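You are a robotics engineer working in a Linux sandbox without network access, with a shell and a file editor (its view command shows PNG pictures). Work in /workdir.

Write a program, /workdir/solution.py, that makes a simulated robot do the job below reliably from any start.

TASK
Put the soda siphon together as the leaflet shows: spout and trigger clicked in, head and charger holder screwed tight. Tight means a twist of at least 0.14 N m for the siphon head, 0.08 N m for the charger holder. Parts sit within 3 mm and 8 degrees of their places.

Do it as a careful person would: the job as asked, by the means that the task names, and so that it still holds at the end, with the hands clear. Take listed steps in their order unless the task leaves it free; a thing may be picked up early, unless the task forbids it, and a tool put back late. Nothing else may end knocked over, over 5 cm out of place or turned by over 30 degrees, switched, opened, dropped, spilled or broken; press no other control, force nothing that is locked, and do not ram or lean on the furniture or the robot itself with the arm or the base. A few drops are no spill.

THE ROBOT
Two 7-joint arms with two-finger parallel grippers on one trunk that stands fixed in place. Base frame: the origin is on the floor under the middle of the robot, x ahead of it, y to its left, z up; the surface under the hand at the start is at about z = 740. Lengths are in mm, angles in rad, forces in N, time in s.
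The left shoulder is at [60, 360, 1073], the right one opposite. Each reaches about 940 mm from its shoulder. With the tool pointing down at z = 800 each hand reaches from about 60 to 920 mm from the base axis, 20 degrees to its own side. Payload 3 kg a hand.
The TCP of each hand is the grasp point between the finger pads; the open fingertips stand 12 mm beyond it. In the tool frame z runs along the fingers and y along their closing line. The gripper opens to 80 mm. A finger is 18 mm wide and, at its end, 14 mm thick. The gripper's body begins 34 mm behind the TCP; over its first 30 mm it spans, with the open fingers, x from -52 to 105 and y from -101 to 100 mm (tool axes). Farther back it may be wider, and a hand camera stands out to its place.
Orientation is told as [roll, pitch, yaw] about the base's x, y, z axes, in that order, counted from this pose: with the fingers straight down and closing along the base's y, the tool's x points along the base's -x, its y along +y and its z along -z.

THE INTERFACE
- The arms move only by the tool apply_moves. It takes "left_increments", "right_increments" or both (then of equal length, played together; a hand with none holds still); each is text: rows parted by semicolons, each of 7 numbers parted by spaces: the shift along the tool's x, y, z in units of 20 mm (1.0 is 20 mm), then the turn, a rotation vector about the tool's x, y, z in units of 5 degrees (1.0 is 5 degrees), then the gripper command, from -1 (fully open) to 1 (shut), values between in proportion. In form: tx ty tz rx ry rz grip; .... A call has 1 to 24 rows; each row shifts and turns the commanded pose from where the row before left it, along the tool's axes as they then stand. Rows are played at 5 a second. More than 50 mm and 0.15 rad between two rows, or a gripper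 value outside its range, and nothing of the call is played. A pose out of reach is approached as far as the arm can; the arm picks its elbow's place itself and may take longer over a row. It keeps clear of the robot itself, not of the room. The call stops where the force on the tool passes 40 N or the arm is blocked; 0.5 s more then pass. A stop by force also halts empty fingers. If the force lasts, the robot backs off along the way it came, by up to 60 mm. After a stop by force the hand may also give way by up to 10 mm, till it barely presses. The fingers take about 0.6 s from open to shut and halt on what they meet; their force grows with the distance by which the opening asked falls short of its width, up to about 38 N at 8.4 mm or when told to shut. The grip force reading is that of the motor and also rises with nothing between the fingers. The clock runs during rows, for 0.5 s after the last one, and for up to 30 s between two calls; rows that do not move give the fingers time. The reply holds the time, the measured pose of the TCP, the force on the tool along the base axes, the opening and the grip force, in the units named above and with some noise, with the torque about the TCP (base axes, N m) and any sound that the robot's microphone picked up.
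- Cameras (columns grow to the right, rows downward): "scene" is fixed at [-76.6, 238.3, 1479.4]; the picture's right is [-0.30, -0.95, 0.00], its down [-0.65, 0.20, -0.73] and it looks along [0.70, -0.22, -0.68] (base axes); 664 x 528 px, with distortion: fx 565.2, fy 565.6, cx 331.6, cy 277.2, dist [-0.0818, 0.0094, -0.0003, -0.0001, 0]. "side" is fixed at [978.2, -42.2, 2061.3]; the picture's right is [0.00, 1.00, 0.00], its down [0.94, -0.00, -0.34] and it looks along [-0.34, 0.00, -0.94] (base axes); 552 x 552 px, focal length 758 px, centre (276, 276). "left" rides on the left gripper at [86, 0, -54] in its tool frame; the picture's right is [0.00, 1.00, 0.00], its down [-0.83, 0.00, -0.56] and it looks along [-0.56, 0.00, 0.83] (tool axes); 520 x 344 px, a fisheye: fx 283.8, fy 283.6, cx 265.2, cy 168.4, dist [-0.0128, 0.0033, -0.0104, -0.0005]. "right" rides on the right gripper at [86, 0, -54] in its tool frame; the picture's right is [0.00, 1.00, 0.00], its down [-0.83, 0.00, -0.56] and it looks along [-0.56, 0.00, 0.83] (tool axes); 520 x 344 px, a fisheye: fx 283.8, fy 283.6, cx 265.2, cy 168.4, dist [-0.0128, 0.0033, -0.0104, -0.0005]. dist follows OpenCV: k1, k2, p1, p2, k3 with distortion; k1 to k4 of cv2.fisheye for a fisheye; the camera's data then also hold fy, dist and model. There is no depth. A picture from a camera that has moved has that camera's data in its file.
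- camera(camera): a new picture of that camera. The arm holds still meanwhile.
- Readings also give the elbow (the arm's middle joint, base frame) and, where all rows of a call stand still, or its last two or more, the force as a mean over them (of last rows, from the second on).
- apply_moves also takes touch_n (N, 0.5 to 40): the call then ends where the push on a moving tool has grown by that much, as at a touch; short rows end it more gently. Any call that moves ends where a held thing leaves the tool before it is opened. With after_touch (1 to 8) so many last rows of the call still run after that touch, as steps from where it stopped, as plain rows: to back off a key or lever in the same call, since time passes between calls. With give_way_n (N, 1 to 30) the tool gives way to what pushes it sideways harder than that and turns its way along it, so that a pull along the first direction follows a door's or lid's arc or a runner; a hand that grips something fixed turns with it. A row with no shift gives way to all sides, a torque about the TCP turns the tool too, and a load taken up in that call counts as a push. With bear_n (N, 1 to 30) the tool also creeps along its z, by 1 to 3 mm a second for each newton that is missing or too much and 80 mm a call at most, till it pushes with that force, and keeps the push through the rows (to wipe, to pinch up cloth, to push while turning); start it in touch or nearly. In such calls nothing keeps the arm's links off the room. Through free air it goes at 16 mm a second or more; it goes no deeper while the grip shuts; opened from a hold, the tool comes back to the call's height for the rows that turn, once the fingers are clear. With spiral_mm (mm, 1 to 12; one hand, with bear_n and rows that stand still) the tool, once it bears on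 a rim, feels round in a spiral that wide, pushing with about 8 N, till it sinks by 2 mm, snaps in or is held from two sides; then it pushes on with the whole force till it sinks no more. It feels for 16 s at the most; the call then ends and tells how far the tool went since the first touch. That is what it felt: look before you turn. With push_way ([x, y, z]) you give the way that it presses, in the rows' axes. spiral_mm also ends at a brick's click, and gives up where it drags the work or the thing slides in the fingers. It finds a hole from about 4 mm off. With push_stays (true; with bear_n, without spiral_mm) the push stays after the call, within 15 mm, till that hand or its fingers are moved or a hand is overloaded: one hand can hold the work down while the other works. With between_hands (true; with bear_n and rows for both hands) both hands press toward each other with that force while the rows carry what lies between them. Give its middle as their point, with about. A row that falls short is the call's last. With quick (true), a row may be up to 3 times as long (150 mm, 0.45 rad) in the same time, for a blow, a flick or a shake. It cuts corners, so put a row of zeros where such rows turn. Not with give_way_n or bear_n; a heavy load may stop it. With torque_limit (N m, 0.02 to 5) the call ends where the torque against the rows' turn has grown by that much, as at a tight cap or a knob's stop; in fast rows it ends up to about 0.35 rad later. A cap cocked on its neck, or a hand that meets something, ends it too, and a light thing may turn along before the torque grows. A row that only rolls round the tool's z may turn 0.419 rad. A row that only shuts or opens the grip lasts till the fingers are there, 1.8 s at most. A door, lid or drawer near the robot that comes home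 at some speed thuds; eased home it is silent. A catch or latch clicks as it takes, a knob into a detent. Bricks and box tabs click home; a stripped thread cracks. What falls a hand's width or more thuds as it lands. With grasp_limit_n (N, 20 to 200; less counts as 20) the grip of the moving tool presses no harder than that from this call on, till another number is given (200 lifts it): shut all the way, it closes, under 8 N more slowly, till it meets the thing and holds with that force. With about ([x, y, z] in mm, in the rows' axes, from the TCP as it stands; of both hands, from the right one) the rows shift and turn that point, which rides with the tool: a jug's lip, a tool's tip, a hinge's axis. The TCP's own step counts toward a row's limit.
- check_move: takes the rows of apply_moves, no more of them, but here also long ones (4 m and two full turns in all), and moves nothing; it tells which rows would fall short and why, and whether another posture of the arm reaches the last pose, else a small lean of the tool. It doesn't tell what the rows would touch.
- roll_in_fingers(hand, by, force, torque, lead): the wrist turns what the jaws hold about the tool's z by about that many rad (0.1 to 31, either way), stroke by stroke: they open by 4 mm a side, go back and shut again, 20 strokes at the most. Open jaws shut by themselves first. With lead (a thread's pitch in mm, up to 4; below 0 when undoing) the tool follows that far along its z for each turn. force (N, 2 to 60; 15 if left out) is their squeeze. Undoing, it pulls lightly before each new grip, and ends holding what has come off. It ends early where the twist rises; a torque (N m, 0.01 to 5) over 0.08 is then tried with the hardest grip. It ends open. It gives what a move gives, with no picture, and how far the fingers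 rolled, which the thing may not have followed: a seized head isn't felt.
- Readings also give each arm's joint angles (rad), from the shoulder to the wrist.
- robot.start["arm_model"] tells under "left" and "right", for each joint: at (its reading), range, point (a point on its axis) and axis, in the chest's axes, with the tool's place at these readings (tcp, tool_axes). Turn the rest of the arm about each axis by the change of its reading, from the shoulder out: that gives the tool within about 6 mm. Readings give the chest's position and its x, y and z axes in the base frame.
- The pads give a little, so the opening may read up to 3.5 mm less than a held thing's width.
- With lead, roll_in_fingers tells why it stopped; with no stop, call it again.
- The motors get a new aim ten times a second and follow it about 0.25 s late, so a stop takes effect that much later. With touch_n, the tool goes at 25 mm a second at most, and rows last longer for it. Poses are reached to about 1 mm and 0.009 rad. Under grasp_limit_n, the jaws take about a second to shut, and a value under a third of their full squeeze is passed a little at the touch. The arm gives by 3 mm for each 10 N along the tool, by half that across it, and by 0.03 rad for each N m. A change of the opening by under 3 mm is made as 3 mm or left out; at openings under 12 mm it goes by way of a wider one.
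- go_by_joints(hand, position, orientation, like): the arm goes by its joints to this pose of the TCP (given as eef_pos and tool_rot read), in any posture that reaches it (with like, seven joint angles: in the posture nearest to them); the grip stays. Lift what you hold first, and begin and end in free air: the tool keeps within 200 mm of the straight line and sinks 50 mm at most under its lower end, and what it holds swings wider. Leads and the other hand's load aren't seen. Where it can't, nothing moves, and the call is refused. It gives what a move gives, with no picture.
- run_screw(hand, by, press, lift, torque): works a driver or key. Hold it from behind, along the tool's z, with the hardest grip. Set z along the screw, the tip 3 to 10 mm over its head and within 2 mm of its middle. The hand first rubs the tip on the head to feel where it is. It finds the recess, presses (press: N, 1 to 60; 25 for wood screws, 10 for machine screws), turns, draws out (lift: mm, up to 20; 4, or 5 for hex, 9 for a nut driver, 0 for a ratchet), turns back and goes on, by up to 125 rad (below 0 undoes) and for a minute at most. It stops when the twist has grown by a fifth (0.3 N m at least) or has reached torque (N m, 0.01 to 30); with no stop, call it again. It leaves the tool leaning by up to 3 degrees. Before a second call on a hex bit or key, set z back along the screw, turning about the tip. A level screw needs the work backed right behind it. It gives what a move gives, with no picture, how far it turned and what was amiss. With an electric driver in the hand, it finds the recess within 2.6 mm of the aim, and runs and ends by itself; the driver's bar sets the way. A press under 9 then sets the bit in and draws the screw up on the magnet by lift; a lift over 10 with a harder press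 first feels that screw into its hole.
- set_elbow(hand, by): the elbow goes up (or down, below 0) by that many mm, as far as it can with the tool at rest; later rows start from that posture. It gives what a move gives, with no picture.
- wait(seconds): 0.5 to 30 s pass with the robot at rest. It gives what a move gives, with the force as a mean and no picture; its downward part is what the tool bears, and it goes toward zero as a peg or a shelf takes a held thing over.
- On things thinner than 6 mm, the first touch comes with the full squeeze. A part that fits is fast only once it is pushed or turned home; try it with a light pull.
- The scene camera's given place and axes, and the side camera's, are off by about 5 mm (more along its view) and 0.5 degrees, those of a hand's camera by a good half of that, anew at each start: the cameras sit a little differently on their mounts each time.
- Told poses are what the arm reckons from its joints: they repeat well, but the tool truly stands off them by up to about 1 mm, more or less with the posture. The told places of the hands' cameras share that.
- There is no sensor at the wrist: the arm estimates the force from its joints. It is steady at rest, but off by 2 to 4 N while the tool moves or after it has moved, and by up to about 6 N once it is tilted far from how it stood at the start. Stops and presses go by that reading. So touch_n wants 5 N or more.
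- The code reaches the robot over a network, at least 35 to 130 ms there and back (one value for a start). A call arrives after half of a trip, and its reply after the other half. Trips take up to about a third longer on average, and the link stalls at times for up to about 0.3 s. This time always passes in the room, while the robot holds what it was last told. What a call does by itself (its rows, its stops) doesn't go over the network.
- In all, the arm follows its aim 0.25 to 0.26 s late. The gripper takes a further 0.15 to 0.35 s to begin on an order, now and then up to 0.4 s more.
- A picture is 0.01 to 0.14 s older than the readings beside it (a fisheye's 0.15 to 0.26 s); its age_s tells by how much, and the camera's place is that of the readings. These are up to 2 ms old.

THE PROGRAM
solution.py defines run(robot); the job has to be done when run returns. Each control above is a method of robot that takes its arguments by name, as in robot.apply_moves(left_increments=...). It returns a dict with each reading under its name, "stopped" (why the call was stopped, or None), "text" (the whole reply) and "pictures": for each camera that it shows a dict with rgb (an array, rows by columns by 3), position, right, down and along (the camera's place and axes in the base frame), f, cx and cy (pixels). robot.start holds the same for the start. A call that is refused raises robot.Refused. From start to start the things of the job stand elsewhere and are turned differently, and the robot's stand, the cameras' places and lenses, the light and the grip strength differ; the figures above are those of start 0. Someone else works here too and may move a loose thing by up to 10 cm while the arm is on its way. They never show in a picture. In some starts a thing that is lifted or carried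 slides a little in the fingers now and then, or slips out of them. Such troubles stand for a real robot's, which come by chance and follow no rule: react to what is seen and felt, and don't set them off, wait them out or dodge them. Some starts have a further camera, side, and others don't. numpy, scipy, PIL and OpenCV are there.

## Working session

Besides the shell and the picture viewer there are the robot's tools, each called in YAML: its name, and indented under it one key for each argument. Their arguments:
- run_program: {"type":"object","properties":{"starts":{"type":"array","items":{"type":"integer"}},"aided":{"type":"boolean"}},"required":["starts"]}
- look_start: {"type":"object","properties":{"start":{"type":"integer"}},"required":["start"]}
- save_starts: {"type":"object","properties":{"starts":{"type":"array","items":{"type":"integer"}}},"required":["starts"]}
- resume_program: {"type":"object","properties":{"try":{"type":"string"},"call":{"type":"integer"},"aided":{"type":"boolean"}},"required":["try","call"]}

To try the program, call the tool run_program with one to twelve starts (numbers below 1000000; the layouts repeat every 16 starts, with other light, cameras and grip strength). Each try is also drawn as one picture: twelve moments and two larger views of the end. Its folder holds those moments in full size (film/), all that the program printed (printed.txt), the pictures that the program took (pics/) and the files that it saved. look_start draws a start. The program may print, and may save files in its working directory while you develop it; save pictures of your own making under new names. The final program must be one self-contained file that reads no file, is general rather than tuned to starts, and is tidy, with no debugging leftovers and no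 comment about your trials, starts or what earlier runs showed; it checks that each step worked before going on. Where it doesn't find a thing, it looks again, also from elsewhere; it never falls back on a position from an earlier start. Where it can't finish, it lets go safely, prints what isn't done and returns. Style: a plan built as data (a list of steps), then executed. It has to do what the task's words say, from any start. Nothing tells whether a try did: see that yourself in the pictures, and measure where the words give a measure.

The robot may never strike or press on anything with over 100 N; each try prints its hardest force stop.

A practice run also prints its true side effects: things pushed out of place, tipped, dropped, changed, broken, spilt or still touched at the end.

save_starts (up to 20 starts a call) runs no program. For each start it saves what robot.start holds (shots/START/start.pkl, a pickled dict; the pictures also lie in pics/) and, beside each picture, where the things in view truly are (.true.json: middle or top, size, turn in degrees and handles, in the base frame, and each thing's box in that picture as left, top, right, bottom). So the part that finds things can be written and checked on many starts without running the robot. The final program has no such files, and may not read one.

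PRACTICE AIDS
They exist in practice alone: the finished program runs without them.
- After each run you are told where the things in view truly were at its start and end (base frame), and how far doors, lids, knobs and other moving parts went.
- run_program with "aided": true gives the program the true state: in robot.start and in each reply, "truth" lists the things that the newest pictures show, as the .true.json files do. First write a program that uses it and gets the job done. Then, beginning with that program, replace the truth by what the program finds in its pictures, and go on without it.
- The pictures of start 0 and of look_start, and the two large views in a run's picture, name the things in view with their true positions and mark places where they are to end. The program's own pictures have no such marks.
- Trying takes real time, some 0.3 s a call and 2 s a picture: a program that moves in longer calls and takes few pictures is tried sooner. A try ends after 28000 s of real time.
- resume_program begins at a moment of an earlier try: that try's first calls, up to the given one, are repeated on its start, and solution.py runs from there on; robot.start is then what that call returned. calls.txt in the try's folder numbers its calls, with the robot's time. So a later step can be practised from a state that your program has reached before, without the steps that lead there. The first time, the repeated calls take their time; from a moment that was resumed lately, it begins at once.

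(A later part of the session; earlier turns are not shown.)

```bash
cd /workdir && cat src/g_pilot.py src/h_scout.py
```

```text
# ---------------------------------------------------------------- what stands where, and ways round it

FAR = 25.0
HEADROOM = 335.0
TABLE_GUESS = 740.0
TABLE_REACH, WELL_INSIDE = 860.0, 170.0


def gap_to(solids, balls, far=FAR):
    """The room between some solids and each set of balls, up to a far one."""
    flat = balls.reshape(-1, 4)
    gaps = np.full(len(flat), float(far))
    x, y, z, radius = np.ascontiguousarray(flat.T)
    for solid in solids:
        middle, extent = solid.frame[:3, 3], np.abs(solid.frame[:3, :3]) @ solid.half + far
        near = np.flatnonzero(z - radius < middle[2] + extent[2])
        near = near[(np.abs(x[near] - middle[0]) - radius[near] < extent[0])
                    & (np.abs(y[near] - middle[1]) - radius[near] < extent[1])]
        gaps[near] = np.minimum(gaps[near], solid.distance(flat[near, :3]) - radius[near])
    return gaps.reshape(balls.shape[:-1]).min(-1)


def ball_solids(balls):
    return [Solid(pose(ball[:3]), (ball[3],) * 3, True) for ball in balls]


@dataclass
class Scene:
    """What is known of the things on the table."""
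    table: float = TABLE_GUESS
    places: dict = field(default_factory=dict)
    away: set = field(default_factory=set)  # held or lost: their places are only where they were last
    siphon: list = field(default_factory=lambda: ["bottle"])
    clutter: list = field(default_factory=list)
    margin: float = 5.0  # kept round the clutter
    decoys: list = field(default_factory=list)
    ground: np.ndarray = None  # where the things were found, and so where there is table

    def knows(self, name):
        return name in self.places and name not in self.away

    def group(self, name):
        return self.siphon if name in self.siphon else [name]

    def note(self, name, place):
        """Notes a thing's place; what is joined with it goes along."""
        if name in self.places:
            change = place @ inverse(self.places[name])
            self.places.update({other: change @ self.places[other] for other in self.group(name)})
        self.places[name] = place
        self.away.discard(name)

    def join(self, name, place):
        self.note(name, place)
        self.siphon.append(name)

    def lose(self, name, place):
        self.places[name] = place
        self.away.add(name)

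    def doubt(self, name):
        """Notes that a thing may not be where it was taken to be."""
        self.away.add(name)
        self.decoys.append((name, self.places[name][:3, 3]))

    def home(self, name):
        return self.places[JOINTS[name].host] @ JOINTS[name].home

    def once_joined(self, name):
        """The scene as it will be with one more part in the siphon."""
        return replace(self, places=self.places | {name: self.home(name)}, away=self.away - {name},
                       siphon=self.siphon + [name])

    def hulls(self, names):
        return [solid.moved(self.places[name]) for name in names if self.knows(name) for solid in SHAPES[name].hull]

    def cores(self, names):
        return [solid.moved(self.places[name]) for name in names if self.knows(name) for solid in SHAPES[name].core]

    def solids(self, without=()):
        return [solid.grown(self.margin) for solid in self.clutter] + self.hulls(set(self.places) - set(without))

    def blockers(self, name):
        """The big things that may hide a thing from a camera."""
        others = {"bottle", "block", "head"} - set(self.group(name))
        return self.clutter[:1] + [solid for solid in self.cores(others) if min(solid.half) > 5]

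    def on_block(self, name, place):
        """Whether a part lies over the drying block's plate."""
        if name in ("block", "bottle") or not self.knows("block"):
            return False
        points = carry(inverse(self.places["block"]) @ place, SHAPES[name].points)
        return bool(np.all(np.abs(points[:, :2]) < SHAPES["block"].size[:2] / 2 + 2, 1).any())

    def has_room(self, name, balls, without=()):
        """Whether a thing could fill some balls, for all else that is known."""
        others = set(self.places) - {*without, *self.group(name)}
        return name == "block" or gap_to(self.clutter[1:] + self.hulls(others), balls) > -3

    def may_be_at(self, name, place):
        """Whether there is room there, and the place has not been doubted twice."""
        doubts = sum(name == other and norm(place[:3, 3] - spot) < 8 for other, spot in self.decoys)
        balls = carry_balls([place], SHAPES[name].balls)[0]
        return doubts < 2 and self.has_room(name, balls, ["block"] * (name == "tube"))


@dataclass
class Route:
    """Poses from free air down to a goal, with the posture at the first."""
    hand: str
    poses: np.ndarray
    joints: np.ndarray
    index: int
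    merit: float


def best_route(routes):
    return max(routes, key=lambda route: route.merit, default=None)


def rider(opening, load=None):
    """Balls round a hand and its load; those of the hand's body keep some more distance."""
    balls = [HAND_BALLS + [0, 0, 0, 3], finger_balls(opening)]
    if load:
        balls.append(carry_balls([load.seat], SHAPES[load.name].balls)[0])
    return np.vstack(balls)


def hand_solids(tool, opening):
    return [solid.moved(tool) for solid in HAND_BODY + finger_solids(opening)]


class Pilot:
    """Plans and makes the arms' ways through free air."""

    def __init__(self, body, scene):
        self.body, self.scene = body, scene
        self.loads = dict.fromkeys(HANDS)
        self.parked = dict.fromkeys(HANDS, False)
        self.exits = {}  # poses by way of which hands have to leave where they are
        self.goals = {}  # the pose that each hand set out for last
        self.mishaps = []  # hands and their goals when something went wrong

    def imagining(self, scene):
        """A pilot that plans for another scene."""
        pilot = copy.copy(self)
        pilot.scene = scene
        return pilot

    def holder(self):
        """The hand that holds a part, if any does."""
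        return next((hand for hand, load in self.loads.items() if load), None)

    def dread(self, hand, tools):
        """A cost for each pose, by how often something went wrong at about that pose."""
        costs = np.zeros(tools.shape[:-2])
        for place in (place for other, place in self.mishaps if other == hand):
            alike = np.einsum("...ab,ab->...", tools[..., :3, :3], place[:3, :3]) > 2.8
            costs += 4 * (alike & (norm(tools[..., :3, 3] - place[:3, 3]) < 30))
        return costs

    def brink(self, points):
        """How near some points are to where a falling part would be lost: 1 at that border, 0 well inside it."""
        table = np.vstack([self.scene.ground] + [solid.balls(30)[:, :3] for solid in self.scene.clutter[:1]])
        reach = np.min([norm((points - arm.shoulder)[..., :2]) for arm in self.body.arms.values()], 0)
        return np.maximum(1 - np.minimum(depth_among(table, points), TABLE_REACH - reach) / WELL_INSIDE, 0)

    def held_place(self, hand):
        return self.body.tool(hand) @ self.loads[hand].seat

    def hand_solids(self, hand):
        return hand_solids(self.body.tool(hand), self.body.opening(hand))

    def arm_solids(self, hand):
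        """A whole arm as it stands."""
        load = self.loads[hand]
        held = [solid.moved(self.held_place(hand)) for solid in SHAPES[load.name].hull] if load else []
        return self.hand_solids(hand) + held + ball_solids(self.body.arms[hand].balls(self.body.joints(hand))[0])

    def lift_needed(self, tools, balls):
        """How far the poses have to rise until all that rides on them is well above everything on the table."""
        lowest = (tools[:, 2, :3] @ balls[:, :3].T - balls[:, 3]).min(1) + tools[:, 2, 3]
        top = max([self.scene.table + HEADROOM] + [self.scene.places[name][2, 3] + SHAPES[name].size[2] + 70
                                                   for name in self.scene.siphon[1:]])
        return np.maximum(top - lowest, 0)

    def routes(self, hand, ways, balls, solids, costs=0.0, least=1.0, high_balls=None):
        """The usable ones of some ways (each a few poses), best first; each starts in free air."""
        ways, arm, solids = np.asarray(ways), self.body.arms[hand], solids + [self.body.arms[OTHER[hand]].foot]
        gates = raised(ways[:, 0], self.lift_needed(ways[:, 0], balls if high_balls is None else high_balls))
        ways = np.concatenate([arm.within_reach(gates)[:, None], ways], 1)
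        gaps, margins, joints = np.full(len(ways), FAR), np.ones(len(ways)), np.zeros((len(ways), 7))
        left = np.flatnonzero((arm.stretch(ways.reshape(-1, 4, 4)).reshape(len(ways), -1) < FULL_STRETCH).all(1))
        for stage in range(ways.shape[1] - 1, -1, -1):
            for share in {0: (0,), 1: np.linspace(0, 0.9, 9) ** 1.5}.get(stage, (0, 0.12, 0.3, 0.6)):
                riding = carry_balls(ways[left, stage], balls)
                riding[..., :3] += share * (ways[left, stage - 1] - ways[left, stage])[:, None, :3, 3]
                gaps[left] = np.minimum(gaps[left], gap_to(solids, riding))
                left = left[(gaps[left] > least) & ((riding[..., 2] - riding[..., 3]).min(1) > self.scene.table + 0.5)]
            if len(left) == 0:
                return []
            joints[left], ok = arm.solve(ways[left, stage], None if stage == ways.shape[1] - 1 else joints[left])
            margins[left] = np.minimum(margins[left], arm.margin(joints[left]))
            links = arm.balls(joints[left]) + [0, 0, 0, 5]
            gaps[left] = np.minimum(gaps[left], gap_to(solids, links))
            left = left[ok & (margins[left] > 0.04) & (gaps[left] > least)
                        & ((links[..., 2] - links[..., 3]).min(1) > self.scene.table)]
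        merit = (2 * np.log(np.clip(gaps, 0.1, 15) / 15) + 2 * np.log(np.clip(margins, 0.01, 0.4) / 0.4)
                 - self.dread(hand, ways).max(1) - costs)
        return [Route(hand, ways[k], joints[k], k, merit[k]) for k in sorted(left, key=lambda k: -merit[k])]

    def check_load(self, hand):
        load = self.loads[hand]
        if load and self.body.opening(hand) < 2:
            self.scene.lose(load.name, self.held_place(hand))
            self.loads[hand] = None
            raise Trouble(f"the {load.name} slipped out of the {hand} hand")

    def arrive(self, hand, stopped):
        """Checks the load after a move, and hands on why the move was stopped."""
        self.parked[hand] = False
        if stopped and self.loads[hand]:
            self.body.call("wait", seconds=2.0 if "left the tool" in stopped else 0.8)
        self.check_load(hand)
        return stopped

    def feel(self, hand, targets, step, touch):
        """Goes slowly through the targets; tells whether it met something."""
        return bool(self.arrive(hand, self.body.follow(hand, targets, step, touch_n=touch)))

    def move(self, hand, targets, step=25.0, **options):
        if stopped := self.arrive(hand, self.body.follow(hand, targets, step, **options)):
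            raise Trouble(f"the {hand} hand was stopped: {stopped}")

    def aim(self, hand, point, target):
        """Brings a point of the tool's frame to a target, making up for what the arm falls short."""
        for _ in range(3):
            miss = target - carry(self.body.tool(hand), point)
            if norm(miss[:2]) < 0.6 and abs(miss[2]) < 1:
                break
            self.move(hand, [pose(miss - unit(miss) * min(norm(miss) / 2, 0.5)) @ self.body.tool(hand)])

    def ease(self, hand):
        """Takes back a downward push."""
        for _ in range(3):
            if (push := self.body.force(hand)[2]) < 5:
                break
            self.move(hand, [raised(self.body.tool(hand), 0.35 * push)], 4)

    def draw_in(self, hand):
        """Carries a part away from the brink, as far as there is room, before it is taken higher."""
        balls = rider(self.body.opening(hand), self.loads[hand])
        solids = self.scene.solids() + [solid.grown(8) for solid in self.scene.hulls(self.scene.siphon)]
        steps = np.array([length * heading(way) + height * Z for length in (50, 110, 170)
                          for way in range(0, 360, 30) for height in (25, 90, 170)])
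        for _ in range(3):
            here = self.body.tool(hand)
            costs = 12 * (self.brink(here[:3, 3] + steps) - self.brink(here[:3, 3])) + norm(steps) / 100
            ways = [[pose(share * step) @ here for share in np.linspace(1, 0.06, 8)] for step in steps[costs < 0]]
            routes = ways and self.routes(hand, ways, balls, solids, costs[costs < 0], 4)
            if not routes or routes[0].merit < 0:
                break
            self.move(hand, [routes[0].poses[1]], 15)

    def rise(self, hand):
        if hand in self.exits:
            self.move(hand, [self.exits.pop(hand)])
        here = self.body.tool(hand)[None]
        lift = self.lift_needed(here, rider(self.body.opening(hand), self.loads[hand]))[0]
        if lift > 5:
            self.move(hand, self.body.arms[hand].within_reach([raised(here[0], lift * k / 3) for k in (1, 2, 3)]), 30)

    def swing(self, hand, target, joints, splits=1):
        """Goes through free air to a pose in a posture; in two halves, if the whole way is refused."""
        self.rise(hand)
        try:
            stopped = self.body.swing(hand, target, joints)
        except Refusal:
            if not splits:
                raise
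            arm, halfway = self.body.arms[hand], (self.body.joints(hand) + joints) / 2
            tools = arm.tools(halfway)
            tools = arm.within_reach(raised(tools, self.lift_needed(tools, rider(WIDEST, self.loads[hand]))))
            self.swing(hand, tools[0], arm.solve(tools, halfway)[0][0], splits - 1)
            self.swing(hand, target, joints, splits - 1)
            return
        if self.arrive(hand, stopped):
            raise Trouble(f"the {hand} arm was stopped: {stopped}")

    def park(self, hand):
        if not self.parked[hand]:
            arm = self.body.arms[hand]
            target = pose(arm.shoulder + [240, np.sign(arm.shoulder[1]) * 160, 180], TOOL_DOWN)
            self.swing(hand, target, arm.solve([target])[0][0], 2)
            self.parked[hand] = True

    def enter(self, route, stages=1):
        """Swings to the route's start and goes down its first stages."""
        self.goals[route.hand] = route.poses[-1]
        self.swing(route.hand, route.poses[0], route.joints)
        self.move(route.hand, route.poses[1:1 + stages])
        if norm((self.body.tool(route.hand) - route.poses[stages])[:3, 3]) > 12:
            raise Trouble(f"the {route.hand} arm falls short")

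    def back_off(self, hand, distance=55.0):
        self.move(hand, [self.body.tool(hand) @ shift(z=-distance)], 15)


# ---------------------------------------------------------------- looking for things and at them

# Sights of the left hand, mirrored for the right: x of the spot looked at, the view's heading, its lean.
SWEEP = [(350, 0, 10), (560, 0, 35), (820, -15, 38), (760, -70, 22), (560, -90, 35), (360, -130, 28),
         (480, 180, 25), (420, 70, 25), (720, 35, 25)]
OVERVIEW = (260, 40, -160)
SEARCH_ORDER = ("bottle", "tube", "head", "holder", "sleeve", "seal", "trigger", "spout", "charger")


class Scout:
    """Finds and measures the things with the hand cameras."""

    def __init__(self, pilot):
        self.pilot, self.body, self.scene = pilot, pilot.body, pilot.scene
        self.middle = np.array([580.0, 0.0, 0.0])
        self.sightings = {}

    def tour(self, hand, sights, height=400.0):
        """Pictures of the table from free air; a sight is x, y, heading and lean."""
        self.pilot.park(OTHER[hand])
        arm, views = self.body.arms[hand], []
        if not self.pilot.loads[hand]:
            self.pilot.rise(hand)
            self.body.jaws(hand, WIDEST)
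        for x, y, way, lean in sights:
            spot, way = np.array([x, y, self.scene.table]), heading(way)
            tool = camera_at(spot + height * (Z - way * np.tan(np.radians(lean))), spot, way)[None]
            tool = raised(tool, self.pilot.lift_needed(tool, rider(WIDEST, self.pilot.loads[hand])))
            tool = arm.within_reach(tool)
            joints, ok = arm.solve(tool)
            if ok[0] and arm.margin(joints)[0] > 0.05:
                try:
                    self.pilot.swing(hand, tool[0], joints[0], 0)
                except Refusal:
                    continue
                views.append(self.body.look(hand))
        return views

    def sweep(self):
        return [view for hand, side in zip(HANDS, (1, -1))
                for view in self.tour(hand, [(x, self.middle[1], side * way, lean) for x, way, lean in SWEEP])]

    def look_round(self, spot):
        hand = min(HANDS, key=lambda h: norm(self.body.arms[h].shoulder - spot) + 200 * bool(self.pilot.loads[h]))
        outward = bearing(spot - self.body.arms[hand].shoulder)
        return self.tour(hand, [(*spot[:2], outward + way, lean)
                                for way, lean in ((-120, 20), (-55, 25), (0, 12), (0, 35), (55, 25), (120, 20))])

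    def survey(self):
        """Finds the bottle, looks the table over round it, calibrates the cameras and finds all things."""
        views = []
        for hand, side in zip(HANDS, (1, -1)):
            views += self.tour(hand, [(520, side * y, 0, 15) for y in OVERVIEW], 520)
            bottle = find("bottle", [Z], views, self.scene, self.middle, 650)
            if bottle.score > FOUND:
                self.middle[1] = bottle.place[1, 3]
                break
        views = self.sweep()
        self.body.mounts, offsets, spots = calibrate(views)
        views = [view.recalibrated(self.body.mounts[view.hand], offsets[view.hand]) for view in views]
        self.body.offsets = {hand: self.body.offsets[hand] + offsets[hand] for hand in HANDS}
        self.map(views, spots)

    def map(self, views, spots):
        self.scene.clutter = find_leaflet(spots, self.scene.table)
        for name in SEARCH_ORDER:
            self.spot(name, views, self.middle, 450, [USUAL_RESTS[name]])
        if not self.scene.knows("bottle"):
            raise Missing("the bottle is nowhere to be seen")
        rises = [fit(SHAPES[name], place, self.sightings[name], (2, 2, 4, 0, 0, 0), 3.0,
                     self.scene.blockers(name)).place[2, 3] - place[2, 3]
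                 for name, place in self.scene.places.items() if not self.scene.on_block(name, place)]
        self.scene.table += np.median(rises)
        self.scene.places = {name: raised(place, np.median(rises)) for name, place in self.scene.places.items()}
        self.scene.ground = np.array([carry(place, SHAPES[name].middle) for name, place in self.scene.places.items()])

    def spot(self, name, views, middle, radius, rests, dropped=False):
        """Looks for a thing in some views; rests are sets of sides that may be up."""
        fits = []
        if name == "tube" and self.spot("block", views, middle, radius, [[Z]]):
            place, blockers = self.scene.places["block"] @ TUBE_HOLE, self.scene.blockers(name)
            near = nearest_views(views, carry(place, SHAPES[name].middle), blockers)
            if self.scene.may_be_at(name, place):
                fits.append(fit(SHAPES[name], place, near, (2, 2, 1, 1, 1, 0), 3.0, blockers))
        if best_of(fits).score < FOUND:
            fits += [find(name, ups, views, self.scene, middle, radius) for ups in rests]
        if dropped and (near := nearest_views(views, self.scene.home(name)[:3, 3], [])):
            fits.append(judged(name, self.measure(name, self.scene.home(name), near), near, self.screens([name])))
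        found = best_of(fits)
        if found.score < FOUND:
            return False
        self.scene.note(name, found.place)
        self.sightings[name] = nearest_views(views, carry(found.place, SHAPES[name].middle), self.scene.blockers(name))
        return True

    def need(self, name):
        """Looks for a lost thing: round where it was last, then over the whole table."""
        if self.scene.knows(name):
            return
        rests = [USUAL_RESTS[name]] + [[up] for up in FALLEN_RESTS[name]]
        last = carry(self.scene.places[name], SHAPES[name].middle) if name in self.scene.places else None
        dropped = last is not None and name in JOINTS and norm((last - self.scene.home(name)[:3, 3])[:2]) < 100
        if not (last is not None and self.spot(name, self.look_round(last), last, 220, rests, dropped)
                or self.spot(name, self.sweep(), self.middle, 550, rests)):
            raise Missing(f"the {name} is nowhere to be seen")
        if name == "bottle" and "head" in self.scene.siphon:
            self.follow_siphon(self.sightings[name], 180)

    def confirm(self, name, hand):
        """Measures a loose part from close above; gives its place if that is much as it was known."""
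        view, shape, place = self.body.look(hand), SHAPES[name], self.scene.places[name]
        spread, blockers = freedom(name, place, self.scene), self.scene.blockers(name)
        found = best_of(fit(shape, start, [view], spread, 6.0, blockers)
                        for start in [place] + [place @ twin for twin in TWINS.get(name, [])])
        if found.score < FOUND:
            self.scene.doubt(name)
            raise Trouble(f"the {name} is not where it was")
        found = fit(shape, found.place, [view] + self.sightings[name], spread, 2.0, blockers)
        self.scene.note(name, found.place)
        if norm(carry(found.place, shape.points) - carry(place, shape.points)).max() > 12:
            self.sightings[name] = []
            raise Trouble(f"the {name} lies otherwise than it did")
        return found.place

    def screens(self, without=()):
        """The hands, their loads and the siphon, as far as they hide other things."""
        solids = self.scene.cores(set(self.scene.siphon) - set(without))
        for hand, load in self.pilot.loads.items():
            solids += self.pilot.hand_solids(hand)
            if load and load.name not in without:
                solids += [solid.moved(self.pilot.held_place(hand)) for solid in SHAPES[load.name].core]
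        return solids

    def follow_load(self, hand, views):
        """Measures how a part sits between the fingers, where it may have slid or swung."""
        load, tool = self.pilot.loads[hand], self.body.tool(hand)
        starts = [tool @ turn(Y, angle) @ load.seat for angle in sorted(range(-40, 41, 5), key=abs)]
        found = track(SHAPES[load.name], starts, lattice((-14, 0, -14), (14, 0, 14), 2) @ tool[:3, :3].T, views,
                      (2, 0.6, 2, 1.5, 4, 1.5), self.screens([load.name]), tool)
        if found.score < FOUND:
            raise Trouble(f"the {load.name} cannot be made out in the {hand} hand")
        load.grip = replace(load.grip, pose=inverse(found.place) @ tool)

    def follow_siphon(self, views, most_turn=28, covers=()):
        """Measures where the siphon stands and, once it has its head, how it is turned."""
        if "head" in self.scene.siphon:
            name, spread = "head", (2, 2, 0.5, 0, 0, 4)
            spins = sorted(range(-most_turn, most_turn + 1, 4), key=abs) + [180] * (self.scene.siphon[-1] == "head")
        else:
            name, spread, spins = "bottle", (2, 2, 0, 0, 0, 0), [0]
        place = self.scene.places[name]
        found = track(SHAPES[name], [place @ turn(Z, spin) for spin in spins], lattice((-16, -16, 0), (16, 16, 0), 2),
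                      views, spread, [*self.screens([name]), *covers], place)
        if found.score < FOUND:
            self.scene.away.add("bottle")
            raise Trouble("the siphon is not where it was")
        self.scene.note(name, found.place)
        self.scene.places["bottle"][2, 3] = self.scene.table

    def measure(self, name, place, views):
        """Fits a part that should sit in the siphon at about a place, but may stand high or lean."""
        shape, blockers = SHAPES[name], self.screens([name])
        starts = [place] + [place @ turn(heading(way), 18) for way in range(0, 360, 45)]
        found = track(shape, starts, lattice((-6, -6, -2), (6, 6, 14), 2), views, (2, 2, 3, 4, 4, 3 * (name not in ROUND)),
                      blockers)
        looks_like_its_seat = name == "seal"
        return judged(name, found, views, blockers) if looks_like_its_seat else found

    def watch(self, hand, point, tools):
        """Posts the other hand where its camera sees a point from the side, clear of some poses of this one."""
        opening = self.body.opening(hand)
        busy = self.pilot.arm_solids(hand) + [solid for tool in tools for solid in hand_solids(tool, opening)]
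        screens = self.scene.hulls(self.scene.siphon) + self.pilot.hand_solids(hand) + self.scene.clutter[:1]
        screens = [solid for solid in screens if solid.distance(point) > 0]
        ways, costs = [], []
        for distance, dip, way in itertools.product((190, 230, 280, 340), (12, 25, 38, 50), range(0, 360, 15)):
            sight = heading(way) * np.cos(np.radians(dip)) - Z * np.sin(np.radians(dip))
            eye = point - distance * sight
            if not any(solid.hides(point[None], eye)[0] for solid in screens):
                tool = camera_at(eye, point, Z)
                ways.append([pose(-60 * heading(way)) @ tool, tool])
                costs.append(distance / 40 + 3 * (dip > 40) + 4 * (1 - abs(sight @ tools[0][:3, 1])))
        solids = self.scene.solids() + [solid.grown(15) for solid in busy]
        route = best_route(self.pilot.routes(OTHER[hand], ways, rider(WIDEST), solids, np.array(costs)) if ways else [])
        if not route:
            raise Trouble(f"the {OTHER[hand]} hand finds no place to watch from")
        self.body.jaws(route.hand, WIDEST)
        self.pilot.enter(route, 2)
        self.pilot.exits[route.hand] = route.poses[1]

    def both_look(self, hand):
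        return [self.body.look(hand), self.body.look(OTHER[hand])]
```

```bash
cd /workdir && cat src/b_things.py src/d_body.py dbg.py
```

```text
# ---------------------------------------------------------------- the things of the job
# Each shape has z up as it sits in the finished siphon; spout and trigger point along their y.

NECK_TOP = 180.0
WING_TOP = 42.0
BOSS_TOP = 56.0
TENON = 12.0
PLATE_TOP = 8.0
LEAFLET_LENGTH = 310.0
SOCKETS = {"spout": shift(0, 33, WING_TOP), "trigger": shift(0, -35, WING_TOP) @ turn(Z, 180)}
TUBE_HOLE = shift(55, 45, PLATE_TOP)
SPOUT_PIPE = shift(0, 7, 11) @ turn(X, -90)
SPOUT_END = SPOUT_PIPE @ shift(z=24.5) @ turn(X, -47)
LEVER = shift(0, 7, 13.3) @ turn(X, 15)
DOME = [(8.9 * np.cos(a), 56.3 + 8.7 * np.sin(a)) for a in np.radians([0, 18, 36, 54, 72])]

SHAPES = {
    "bottle": Shape(3).turned([(0, 0), (44.7, 0), (44.7, 125.4), (38, 144), (29.1, 154.8), (19.6, 164.2),
                               (19.6, NECK_TOP), (15.7, NECK_TOP), (15.7, 171)]).hollowed(15.7, 9),
    "block": (Shape(4).block((-80, -70, 0), (80, 70, PLATE_TOP)).block((-80, 20, PLATE_TOP), (80, 70, 40))
              .block((-46, -56, PLATE_TOP), (-24, -34, 22)).block((25, -58, PLATE_TOP), (45, -32, 22))
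              .ring(10.5, 40, shift(0, 45)).ring(9.4, 40, shift(-55, 45))),
    "sleeve": Shape(1.5).turned([(0, 0), (9.9, 0), (9.9, 60), (15, 60), (15, 63), (6.3, 63), (6.3, 50)]),
    "seal": Shape(1.5).turned([(0, 0), (14.9, 0), (14.9, 9), (5.8, 9), (5.8, 0)]),
    "tube": Shape(2).turned([(0, 0), (4.5, 0), (4.5, 168.5), (8.9, 168.5), (8.9, 182), (0, 182)]),
    "head": (Shape(1.5).turned([(0, 0), (24.4, 0), (24.9, 40), (10.7, 42.5), (10.7, BOSS_TOP), (6.4, BOSS_TOP),
                                (4.7, 54)])
             .block((-8.2, 24.5, 22.4), (8.2, 41.2, WING_TOP)).slot(SOCKETS["spout"][:3, 3], (8.7, 8.7))
             .block((-6.7, -45.2, 22.4), (6.7, -24.5, WING_TOP)).slot(SOCKETS["trigger"][:3, 3], (5.6, 12.7))),
    "spout": (Shape(1.2).block((-6.6, -6.6, 0), (6.6, 6.6, 16.6)).block((-3.8, -3.8, -11.8), (3.8, 3.8, 0))
              .turned([(3.5, 0), (3.5, 24.5)], SPOUT_PIPE).turned([(3.5, 0), (3.5, 16), (0, 16)], SPOUT_END)),
    "trigger": (Shape(1.2).block((-6.5, -7.3, 0), (6.5, 7.3, 16.9)).block((-2.4, -5.8, -TENON), (2.4, 5.8, 0))
                .block((-7.2, 0, -2.3), (7.2, 39.1, 2.3), LEVER)),
    "charger": Shape(1.5).turned([(0, 0), (4.2, 0), (4.2, 10.2), (8.9, 20.2)] + DOME + [(0, 65)]),
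    "holder": Shape(2).turned([(11.3, 10), (11.3, 0), (14.8, 0), (14.8, 70.3), (11.3, 75), (0, 75)]),
}

ROUND = ("bottle", "sleeve", "seal", "tube", "charger", "holder")

# Turns that leave a thing looking much the same.
TWINS = {"head": [turn(Z, 180)], "holder": [shift(z=75) @ turn(Y, 180) @ turn(Z, 180)]}

# Which way is up, in a thing's own axes: as it is laid out, and as it may lie after a fall.
USUAL_RESTS = dict.fromkeys(SHAPES, [Z]) | {
    "spout": [(side, -0.085, 0) for side in (-1, 1)],
    "trigger": [(side, -0.015, 0.075) for side in (-1, 1)],
    "tube": [(1, 0, 0.026)],
    "holder": [X],
}
FALLEN_RESTS = dict.fromkeys(SHAPES, []) | {
    "sleeve": [(1, 0, 0.085), -Z],
    "head": [-Z] + [(x * a, y * b, z) for x, y, z in ((0.92, 0.39, 0), (0.7, 0.255, -0.664))
                    for a in (-1, 1) for b in (-1, 1)],
    "spout": [(0, -0.362, -0.932), Y],
    "trigger": [(0, 0.167, -0.986), (0, -0.643, 0.766)],
    "charger": [X],
    "holder": [Z, -Z],
}

# The ranges of View.looks on each thing.
ANY = (-9, 9)
RED = [(0.56, 9), (-9, 0.32), ANY, ANY]
STEEL = [(-0.1, 0.27), ANY, (-0.8, 9), (0.48, 9)]
PAINTS = {
    "bottle": [(-9, -0.12), ANY, ANY, ANY],
    "block": [(0.26, 0.55), (0.25, 0.6), ANY, ANY],
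    "sleeve": [(-0.1, 0.14), (-9, 0.2), (0, 9), ANY],
    "seal": [(0.5, 9), (0.36, 9), ANY, ANY],
    "tube": [(-0.1, 0.2), (-9, 0.28), ANY, (0.4, 9)],
    "head": [(-0.1, 0.2), (-9, 0.2), (-9, -0.6), ANY],
    "spout": STEEL, "trigger": RED, "charger": STEEL, "holder": RED,
}
PAINT_BLUR = (0.16, 0.16, 0.4, 0.5)


@dataclass
class Joint:
    """How a part sits on the thing that takes it. Heights count from where it ends."""
    host: str
    home: np.ndarray
    clear: float  # the height at which its lower end is level with the siphon's top
    rim: float  # the height at which its lower end meets the narrow way in
    loose: float  # the greatest height at which it may be let go
    rest: float = 0.0  # the height at which it stops until it is pushed or turned home
    press: float = 0.0  # a fingertip's push, in N, that helps it home
    pitch: float = 0.0
    tight: float = 0.0  # the least twist, in N m, of a screwed part
    covers: str = None  # a part that stands loose under it, and may have come to lean


JOINTS = {
    "sleeve": Joint("bottle", shift(z=111), 69, 60, 25, press=6),
    "seal": Joint("bottle", shift(z=174), 6, 6, 7, press=10),
    "tube": Joint("bottle", shift(z=14.5), 168.5, 168.5, 25, press=6),
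    "head": Joint("bottle", shift(z=165), 32, 15, 7, rest=6, pitch=2, tight=0.14),
    "spout": Joint("head", SOCKETS["spout"], TENON, TENON, 3, rest=2.2, press=26),
    "trigger": Joint("head", SOCKETS["trigger"], TENON, TENON, 3, rest=2.2, press=26),
    "charger": Joint("head", shift(z=46), 10, 10, 2),
    "holder": Joint("head", shift(z=44), 67, 12, 6, rest=4.5, pitch=1.5, tight=0.08, covers="charger"),
}


@dataclass
class Pinch:
    """A place at which a part can be taken."""
    point: tuple
    line: np.ndarray  # the closing line; on a round part it may be turned about the axis
    width: float
    pads: list  # where the point may lie on the pads, as the tool's x and z
    lean: float = -1.0  # how far the hand may lean for putting the part in with this pinch


CLEARANCE = 13.0  # how much wider than a part the fingers open
CORNERS = [(-4, 8), (4, 8)]
EDGES = [(side * x, z) for x, z in ((5.5, 7), (5.5, 8.5), (6.5, 10)) for side in (-1, 1)]
PINCHES = {
    "sleeve": [Pinch((0, 0, 61.5), Y, 30, [(0, 7)], 60),
               Pinch((0, 0, 40), Y, 19.8, [(0, 7)] + CORNERS), Pinch((0, 0, 10), Y, 19.8, [(0, 4)])],
    "seal": [Pinch((0, 0, 6.5), Y, 29.8, [(0, 9.5), (-4, 9.5), (4, 9.5), (-1, 12), (1, 12)], 0)],
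    "tube": [Pinch((0, 0, 175), Y, 17.8, [(0, 6)] + CORNERS, 60),
             *(Pinch((0, 0, z), Y, 9, [(0, 8)]) for z in (75, 100, 125))],
    "head": [Pinch((0, 0, 28), X, 49.8, [(0, 2), (0, 7)], 45),
             Pinch((0, 35, 32), X, 16.4, [(0, 7)]), Pinch((0, -37, 32), X, 13.4, [(0, 7)]),
             Pinch((0, 21, 21), Z, 42, [(0, 7)]), Pinch((0, -21, 21), Z, 42, [(0, 7)])],
    "spout": [Pinch((0, 0, 9), X, 13.4, [(0, 6), (0, 9)], 45),
              Pinch((0, 0, -6), Y, 7.6, EDGES), Pinch((0, 0, -6), X, 7.6, [(0, 7)]),
              Pinch((0, -1, 2.4), Z, 28.4, [(0, 7)] + EDGES)],
    "trigger": [Pinch((0, -4, 9), X, 13.6, [(0, 6), (0, 9)], 45),
                Pinch((0, 0, -6), Y, 11.6, EDGES), Pinch((0, 0, -6), X, 4.8, [(0, 7)]),
                Pinch((0, -2, 2.4), Z, 28.9, [(0, 7)] + EDGES)],
    "charger": [Pinch((0, 0, 48), Y, 17.8, [(0, 4), (0, 8)] + CORNERS, 60)],
    "holder": [Pinch((0, 0, 58), Y, 29.6, [(0, 4), (0, 8)], 60), Pinch((0, 0, 14), Y, 29.6, [(0, 4)])],
}
GENTLE, HARDEST = 20, 200  # limits of the squeeze, in N


@dataclass(frozen=True)
class Grip:
    """A pose of the tool in a part's frame. Grips of one kind differ by a turn about a round part's axis."""
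    pose: np.ndarray
    width: float
    kind: int = -1
    cost: float = 0.0
    final: bool = False  # the part can be put in with it
    firm: bool = True  # the part stays as it lay when the fingers shut

    @property
    def span(self):
        return self.width + CLEARANCE


@dataclass
class Load:
    """A part in a hand."""
    name: str
    grip: Grip

    @property
    def seat(self):
        """The part's pose in the tool's frame."""
        return inverse(self.grip.pose)


# ---------------------------------------------------------------- the robot's controls

CAMERA_MOUNT = pose((86.3, 0, -54.3), np.column_stack([Y, unit((-0.827, 0, -0.562)), unit((-0.562, 0, 0.827))]))
WIDEST = 80.0
MOST_ROWS = 24


def camera_at(position, target, down):
    """The tool's pose that puts its camera at a position, looking at a target."""
    along = unit(np.subtract(target, position))
    return pose(position, axes_zy(along, down)) @ inverse(CAMERA_MOUNT)


class Body:
    """The robot's controls in terms of poses, with its newest readings."""

    def __init__(self, robot):
        self.robot = robot
        self.readings = dict(robot.start)
        chest = pose(robot.start["chest position"], np.array(robot.start["chest axes"]).T)
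        self.arms = {hand: Arm(robot.start["arm_model"][hand], chest) for hand in HANDS}
        self.sounds = []
        self.asked = dict.fromkeys(HANDS, WIDEST)
        self.mounts = dict.fromkeys(HANDS, CAMERA_MOUNT)
        self.offsets = dict.fromkeys(HANDS, np.zeros(3))
        self.errors = dict.fromkeys(HANDS, (np.zeros(3), np.eye(3)))

    def call(self, control, **arguments):
        try:
            reply = getattr(self.robot, control)(**arguments)
        except self.robot.Refused as refusal:
            raise Refusal(f"{control} was refused: {refusal}") from refusal
        self.readings.update(reply)
        self.sounds += [line for line in reply["text"].splitlines() if line.startswith("heard")]
        return reply

    def told(self, hand):
        axes = Rotation.from_euler("xyz", self.readings[f"{hand}_tool_rot"]).as_matrix()
        return pose(self.readings[f"{hand}_eef_pos"], axes @ TOOL_DOWN)

    def tool(self, hand):
        told, (way, spin) = self.told(hand), self.errors[hand]
        return pose(told[:3, 3] + way + self.offsets[hand], spin @ told[:3, :3])

    def look(self, hand):
        """Takes a picture; the camera's place also tells the tool's pose more finely than the readings."""
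        self.call("wait", seconds=0.5)
        picture = self.call("camera", camera=hand)["pictures"][hand]
        tool = pose(picture["position"], axes_zy(picture["along"], picture["down"])) @ inverse(CAMERA_MOUNT)
        told = self.told(hand)
        self.errors[hand] = (tool[:3, 3] - told[:3, 3], tool[:3, :3] @ told[:3, :3].T)
        return View(picture, hand, self.tool(hand), self.opening(hand), self.mounts[hand])

    def joints(self, hand):
        return np.array(self.readings[f"{hand}_joint angles"], float)

    def opening(self, hand):
        return self.readings[f"{hand}_opening"]

    def force(self, hand):
        return np.array(self.readings[f"{hand}_ft_force"], float)

    def twist(self, hand):
        return self.readings[f"{hand}_moment"][2]

    def play(self, hand, steps, **options):
        """Plays steps (poses, each in the frame of the one before); tells why they stopped."""
        grip = 1 - 2 * self.asked[hand] / WIDEST
        rows = [np.r_[step[:3, 3] / 20, np.degrees(rotation_between(np.eye(4), step)) / 5, grip] for step in steps]
        for first in range(0, len(rows), MOST_ROWS):
            text = "; ".join(" ".join(f"{value:.4f}" for value in row) for row in rows[first:first + MOST_ROWS])
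            stopped = self.call("apply_moves", **{f"{hand}_increments": text}, **options)["stopped"]
            if stopped:
                return stopped
        return None

    def follow(self, hand, targets, step=40.0, angle=0.14, **options):
        """Goes in straight lines through the targets."""
        path = [self.tool(hand)]
        for target in targets:
            path += between(path[-1], target, step, angle)
        return self.play(hand, [inverse(a) @ b for a, b in zip(path, path[1:])], **options)

    def rest(self, hand, rows=1, **options):
        return self.play(hand, [np.eye(4)] * rows, **options)

    def roll(self, hand, degrees, step=22.5, **options):
        count = int(max(1, np.ceil(abs(degrees) / step)))
        return self.play(hand, [turn(Z, degrees / count)] * count, **options)

    def jaws(self, hand, opening, **options):
        self.asked[hand] = float(np.clip(opening, 0, WIDEST))
        return self.rest(hand, **options)

    def swing(self, hand, target, joints):
        """Goes to the target by the joints."""
        angles = Rotation.from_matrix(target[:3, :3] @ TOOL_DOWN).as_euler("xyz")
        return self.call("go_by_joints", hand=hand, position=(target[:3, 3] - self.offsets[hand]).tolist(),
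                         orientation=angles.tolist(), like=np.asarray(joints).tolist())["stopped"]


# ---- development logging
import pickle, time, traceback, os
np.set_printoptions(precision=1, suppress=True, linewidth=220)
class D:
    n = 0; data = []; f = None; body = None; depth = 0; truth = {}; tag = ''; t0 = 0
_NAMES = {'siphon bottle':'bottle','white filler sleeve':'sleeve','orange seal':'seal','dip tube':'tube','soda charger':'charger','siphon head':'head','steel spout':'spout','red trigger':'trigger','charger holder':'holder','drying block':'block'}
def L(*a):
    if D.f is None: D.f = open('log.txt', 'w')
    print(*a, file=D.f, flush=True)
def _P(T):
    return f"{T[:3,3]} z{np.round(T[:3,2],2).tolist()} yaw{bearing(T[:3,0]):.1f}"
_call = Body.call
def call(self, control, **a):
    D.n += 1; D.body = self
    try: r = _call(self, control, **a)
    except Refusal as e:
        D.n -= 1; L(D.n, 'REFUSED', str(e)[:400], {k: np.round(v, 2).tolist() for k, v in a.items() if k in ('like', 'position', 'orientation')}); raise
    if control == 'camera':
        D.pic = r
    elif control != 'wait' or a['seconds'] != 0.5:
        hs = [h for h in HANDS if f'{h}_increments' in a or a.get('hand') == h] or HANDS
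        opt = {k: v for k, v in a.items() if 'incre' not in k and k not in ('like','position','orientation','hand','push_way')}
        for h in hs:
            rows = a.get(f'{h}_increments', '').count(';') + 1
            L(f"{D.n} t{r['clock']:.0f} {control[:2]}{rows}", ' '.join(f'{k[:5]}={v}' for k, v in opt.items()), h[0], self.tool(h)[:3,3], np.degrees(r[h+'_tool_rot']), 'F', r[h+'_ft_force'], 'Mz', r[h+'_moment'][2], 'op', r[h+'_opening'], 'ff', r[h+'_finger_force'], 'q7', round(r[h+'_joint angles'][6], 2), 'STOP ' + r['stopped'][:130] if r['stopped'] else '')
        known = ('clock','chest','left_','right_','left joints','right joints','stopped in','stops so far')
        for line in r['text'].split('\n'):
            if line.strip() and not line.startswith(known): L('     |', line[:200])
    for t in r.get('truth') or []:
        n = _NAMES.get(t['name'])
        if n:
            v = (t['centre'], t['yaw'], t['tilt'], t['foot_top_z'])
            if D.truth.get(n) != v: L('     T', n, *v)
            D.truth[n] = v
    return r
Body.call = call
_look = Body.look
def look(self, h):
    v = _look(self, h); v.n = D.n; v.fits = []
    L(D.n, 'look', h[0], 'view', len(D.data))
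    D.data.append(dict(hand=h, tag=D.tag, n=D.n, pic=v.picture, tool=v.tool, frame=v.frame, opening=v.opening, truth=D.pic.get('truth'), fits=v.fits))
    return v
Body.look = look
def _trace(cls, name, show=None):
    old = getattr(cls, name)
    def new(self, *a, **k):
        L('>' * (D.depth + 1), name, *[x for x in a if isinstance(x, (str, int))]); D.depth += 1; t = time.process_time()
        try: r = old(self, *a, **k)
        except Trouble as e:
            if not hasattr(e, 'seen'): e.seen = 1; L('!!', name, e)
            raise
        finally: D.depth -= 1
        if show: L('   =', name, show(self, r, *a), f'cpu{time.process_time()-t:.0f}')
        return r
    setattr(cls, name, new)
def angle_between(a, b): return np.degrees(np.arccos(np.clip(np.dot(unit(a), unit(b)), -1, 1)))
def _tilt(T): return round(angle_between(T[:3,2], -Z))
_trace(Scout, 'survey', lambda s, r: f"table {s.scene.table:.1f} " + ' '.join(f"{n}{carry(p, SHAPES[n].middle)}" for n, p in s.scene.places.items()))
_trace(Scout, 'spot', lambda s, r, n, *a: r and _P(s.scene.places[n]))
_trace(Scout, 'confirm', lambda s, r, *a: _P(r))
_trace(Scout, 'watch', lambda s, r, h, p, t: f"{norm((s.body.tool(OTHER[h]) @ CAMERA_MOUNT)[:3,3] - p):.0f}")
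_trace(Porter, 'plan_pick', lambda s, r, p: f"{p.name} {r.route.hand} tilt {_tilt(r.route.poses[-1])} merit {r.route.merit:.1f} {r.merit:.1f} w{r.grip.width} final {r.grip.final} firm {r.grip.firm}")
_trace(Porter, 'any_pick', lambda s, r, n: r.route and f"{n} {r.route.hand} tilt {_tilt(r.route.poses[-1])} merit {r.route.merit:.1f} w{r.grip.width} firm {r.grip.firm} at {carry(r.grip.pose, (0, 0, 8))}")
_trace(Porter, 'plan_drop', lambda s, r, *a: f"{_P(r.poses[-1])} merit {r.merit:.1f}")
_trace(Pilot, 'draw_in', lambda s, r, h: f'{s.body.tool(h)[:3,3]} brink {s.brink(s.body.tool(h)[:3,3]):.2f}')
for _n in ('take', 'hand_over', 'set_down', 'let_go'): _trace(Porter, _n)
for _n in ('insert', 'press', 'visit', 'snap', 'withdraw', 'recover'): _trace(Fitter, _n)
_trace(Fitter, 'align', lambda s, r, h, p: f"floor {r[1]} tool {_P(r[0])} change {(r[0]-p)[:3,3]} {np.degrees(rotation_between(p, r[0]))}")
_trace(Fitter, 'lower', lambda s, r, *a: r)
_trace(Fitter, 'stroke', lambda s, r, h, n: f"{r} turned {s.turned[n]:.0f}")
_misfit = Fitter.misfit
def misfit(self, n, p):
    r = _misfit(self, n, p); L('   = misfit', n, r); return r
Fitter.misfit = misfit
_SH = {id(s): n for n, s in SHAPES.items()}
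_track = track
def track(shape, starts, shifts, views, *a, **k):
    r = _track(shape, starts, shifts, views, *a, **k); n = _SH[id(shape)]
    L(f'   track {n} {r.score:.2f} mid {carry(r.place, shape.middle)} {_P(r.place)} moved {(r.place - starts[0])[:3,3]} {np.degrees(rotation_between(starts[0], r.place))}')
    for v in views: getattr(v, 'fits', []).append((n, r.place))
    return r
_judged = judged
def judged(name, found, views, blockers):
    r = _judged(name, found, views, blockers)
    if len(views) <= 2:
        L(f'   judged {name} {found.score:.2f} {r.score:.2f}')
        if len(views) == 1: getattr(views[0], 'fits', []).append((name, r.place))
    return r
_carry_out = carry_out
def _state(f):
    sc, b, p, k = f.scene, f.body, f.pilot, f.scout
    return dict(table=sc.table, places=sc.places, away=sc.away, siphon=sc.siphon, clutter=[(c.frame, c.half) for c in sc.clutter], mounts=b.mounts, offsets=b.offsets, errors=b.errors, asked=b.asked,
                loads={h: l and (l.name, vars(l.grip)) for h, l in p.loads.items()}, parked=p.parked, exits=p.exits, middle=k.middle, ground=sc.ground, turned=f.turned,
                sight={n: [(v.n if hasattr(v, 'n') else 0, v.picture, v.hand, v.tool, v.opening) for v in V[:4]] for n, V in k.sightings.items() if n not in sc.siphon}, start={k: v for k, v in b.robot.start.items() if k != 'pictures'})
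def carry_out(step, fitter):
    D.tag = step.text; L(f'==== {step.text} (after call {D.n})')
    if step is not PLAN[0]: pickle.dump(_state(fitter), open(f'state{D.n}.pkl', 'wb'))
    r = _carry_out(step, fitter)
    return r
_run = run
def _resumed(robot, path, index):
    st = pickle.load(open(path, 'rb'))
    for k in st['start']:
        if k not in robot.start: robot.start[k] = st['start'][k]
    f = Fitter(Porter(Scout(Pilot(Body(robot), Scene(st['table'], st['places'], st['away'], st['siphon'], [Solid(*c) for c in st['clutter']])))))
    b = f.body; b.mounts, b.offsets, b.errors, b.asked = st['mounts'], st['offsets'], st['errors'], st['asked']
    f.pilot.loads = {h: l and Load(l[0], Grip(**l[1])) for h, l in st['loads'].items()}; f.pilot.parked = st['parked']; f.pilot.exits = st['exits']
    f.scout.middle, f.scene.ground, f.turned = st['middle'], np.c_[st['ground'][:, :2], np.full(len(st['ground']), 750.)], st['turned']
    f.scout.sightings = {n: [View(p, h, t, o, b.mounts[h]) for _, p, h, t, o in V] for n, V in st['sight'].items()}
    for step in PLAN[index[0]:index[1]]:
        if not carry_out(step, f): break
    carry_out(LAST_STEP, f)
def run(robot):
    t = time.process_time()
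    try:
        if 'RESUME' in globals(): _resumed(robot, *RESUME)
        else: _run(robot)
    except Exception:
        L(traceback.format_exc()); print(traceback.format_exc()[-900:])
    finally:
        print(f"calls {D.n} clock {D.body.readings['clock']:.0f} cpu {time.process_time()-t:.0f} views {len(D.data)}")
        pickle.dump(D.data, open('data.pkl', 'wb'))
```

```bash
cd /workdir && cat t47.py rs.py ed.py && grep "====\|!!\|= plan_\|= any_pick\|= stroke\|misfit\|heard" runs/024_start47/log.txt | sed -n 1,60p | cut -c1-200
```

```text
from rs import *
import re
p=max(glob.glob('runs/024_start47/state1*.pkl'),key=lambda x:int(re.search(r'state(\d+)',x)[1])); print(p)
f=restore(p)
rest=SHAPES['tube'].resting(USUAL_RESTS['tube'][0])
G=usual_grips('tube'); print(len(G), sorted({(g.kind,g.final,round(angle_between(g.pose[:3,2],-Z))) for g in G}))
def lay(o,zdir):
    best=min(range(0,360),key=lambda y:angle_between((turn(Z,y)@rest)[:3,2],zdir)); P=turn(Z,best)@rest; P[:2,3]=o[:2]; P[2,3]+=f.scene.table; return P
pr=Prospects(f.pilot,'tube')
for o,z in (((660.3,13.2),(-0.84,-0.54,0.03)),((673.5,-22.7),(-0.72,-0.69,0.03)),((693.8,-95.1),(-0.94,0.34,0.03))):
    P=lay(np.array(o),z); f.scene.places['tube']=P
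    print('knob',carry(P,(0,0,175)))
    for h in HANDS:
        W=list(pr.ways_to(h,P,G)); print(h,len(W),[(g.kind,tilt(r.poses[-1]),round(r.merit,1),round(pr.worth(h,g),1)) for r,g in W[:8]])
    print(pr.best_pick(P,G).merit)
print({k:v and round(v.merit,1) for k,v in pr.ways.items()})
import sys; sys.ONLY='abcdefghij'
from dev import *
def restore(path):
    st=pickle.load(open(path,'rb'))
    class R: start=st['start']
    f=Fitter(Porter(Scout(Pilot(Body(R),Scene(st['table'],st['places'],st['away'],st['siphon'],[Solid(*c) for c in st['clutter']])))))
    b=f.body; b.mounts,b.offsets=st['mounts'],st['offsets']; f.scout.middle,f.scene.ground=st['middle'],np.c_[st['ground'][:,:2],np.full(len(st['ground']),750.)]
    f.scout.sightings={n:[View(p,h,t,o,b.mounts[h]) for _,p,h,t,o in V] for n,V in st['sight'].items()}
    return f
def tilt(T): return round(angle_between(T[:3,2],-Z))
def angle_between(a, b): return np.degrees(np.arccos(np.clip(np.dot(unit(a), unit(b)), -1, 1)))
def sub(p,*pairs):
    p='/workdir/'+(p if p.startswith(('dbg','pl')) else 'src/'+p); s=open(p).read()
    for a,b in pairs:
        assert s.count(a)==1,(p,a,s.count(a)); s=s.replace(a,b)
    open(p,'w').write(s)
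==== find the parts (after call 0)
==== put the sleeve into the bottle's neck (after call 63)
   = plan_pick sleeve right tilt 15 merit -2.1 -4.9 w30 final True firm True cpu2
   = misfit sleeve 0.6 mm high, 0.6 mm aside and 0 degrees askew
==== put the seal into the neck (after call 101)
   = plan_pick seal left tilt 0 merit -0.6 -4.0 w29.8 final True firm True cpu4
   = misfit seal -0.2 mm high, 1.3 mm aside and 1 degrees askew
==== put the dip tube through the seal (after call 136)
   = plan_pick tube right tilt 0 merit -0.5 -3.5 w17.8 final True firm True cpu6
!! draw_in the tube slipped out of the right hand
   = any_pick tube left tilt 13 merit -4.7 w16.0 firm False at [ -0.5   0.3 119.3] cpu10
   = plan_pick tube left tilt 13 merit -4.7 -inf w16.0 final False firm False cpu10
   = plan_drop [ 589.4 -103.3  756.1] z[-0.16, -0.16, -0.97] yaw43.9 merit -21.8 cpu5
   = any_pick tube left tilt 1 merit -4.1 w16.0 firm False at [ 1.8 -0.5 60.1] cpu8
   = plan_pick tube left tilt 1 merit -4.1 -inf w16.0 final False firm False cpu8
   = plan_drop [633.4 -80.7 757. ] z[0.01, -0.0, -1.0] yaw162.2 merit -24.7 cpu4
   = any_pick tube left tilt 4 merit -4.2 w16.0 firm False at [ 1.2 -0.  84.3] cpu9
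   = plan_pick tube left tilt 4 merit -4.2 -inf w16.0 final False firm False cpu10
   = plan_drop [657.  -68.4 757. ] z[-0.07, -0.02, -1.0] yaw-164.1 merit -19.7 cpu9
   = any_pick tube left tilt 16 merit -2.8 w17.8 firm True at [ -1.9   0.  175.5] cpu15
   = plan_pick tube left tilt 16 merit -2.8 -inf w17.8 final False firm True cpu22
!! plan_drop there is no place to set the tube down
!! plan_drop there is no place to set the tube down
!! plan_drop there is no place to set the tube down
!! plan_drop there is no place to set the tube down
!! plan_drop there is no place to set the tube down
!! plan_drop there is no place to set the tube down
!! plan_drop there is no place to set the tube down
!! plan_drop there is no place to set the tube down
!! plan_drop there is no place to set the tube down
!! plan_drop there is no place to set the tube down
!! plan_drop there is no place to set the tube down
==== take the hands clear (after call 298)
!! plan_drop there is no place to set the tube down
!! plan_drop there is no place to set the tube down
!! plan_drop there is no place to set the tube down
!! plan_drop there is no place to set the tube down
!! plan_drop there is no place to set the tube down
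!! plan_drop there is no place to set the tube down
!! plan_drop there is no place to set the tube down
!! plan_drop there is no place to set the tube down
!! plan_drop there is no place to set the tube down
!! plan_drop there is no place to set the tube down
!! plan_drop there is no place to set the tube down
!! plan_drop there is no place to set the tube down
```

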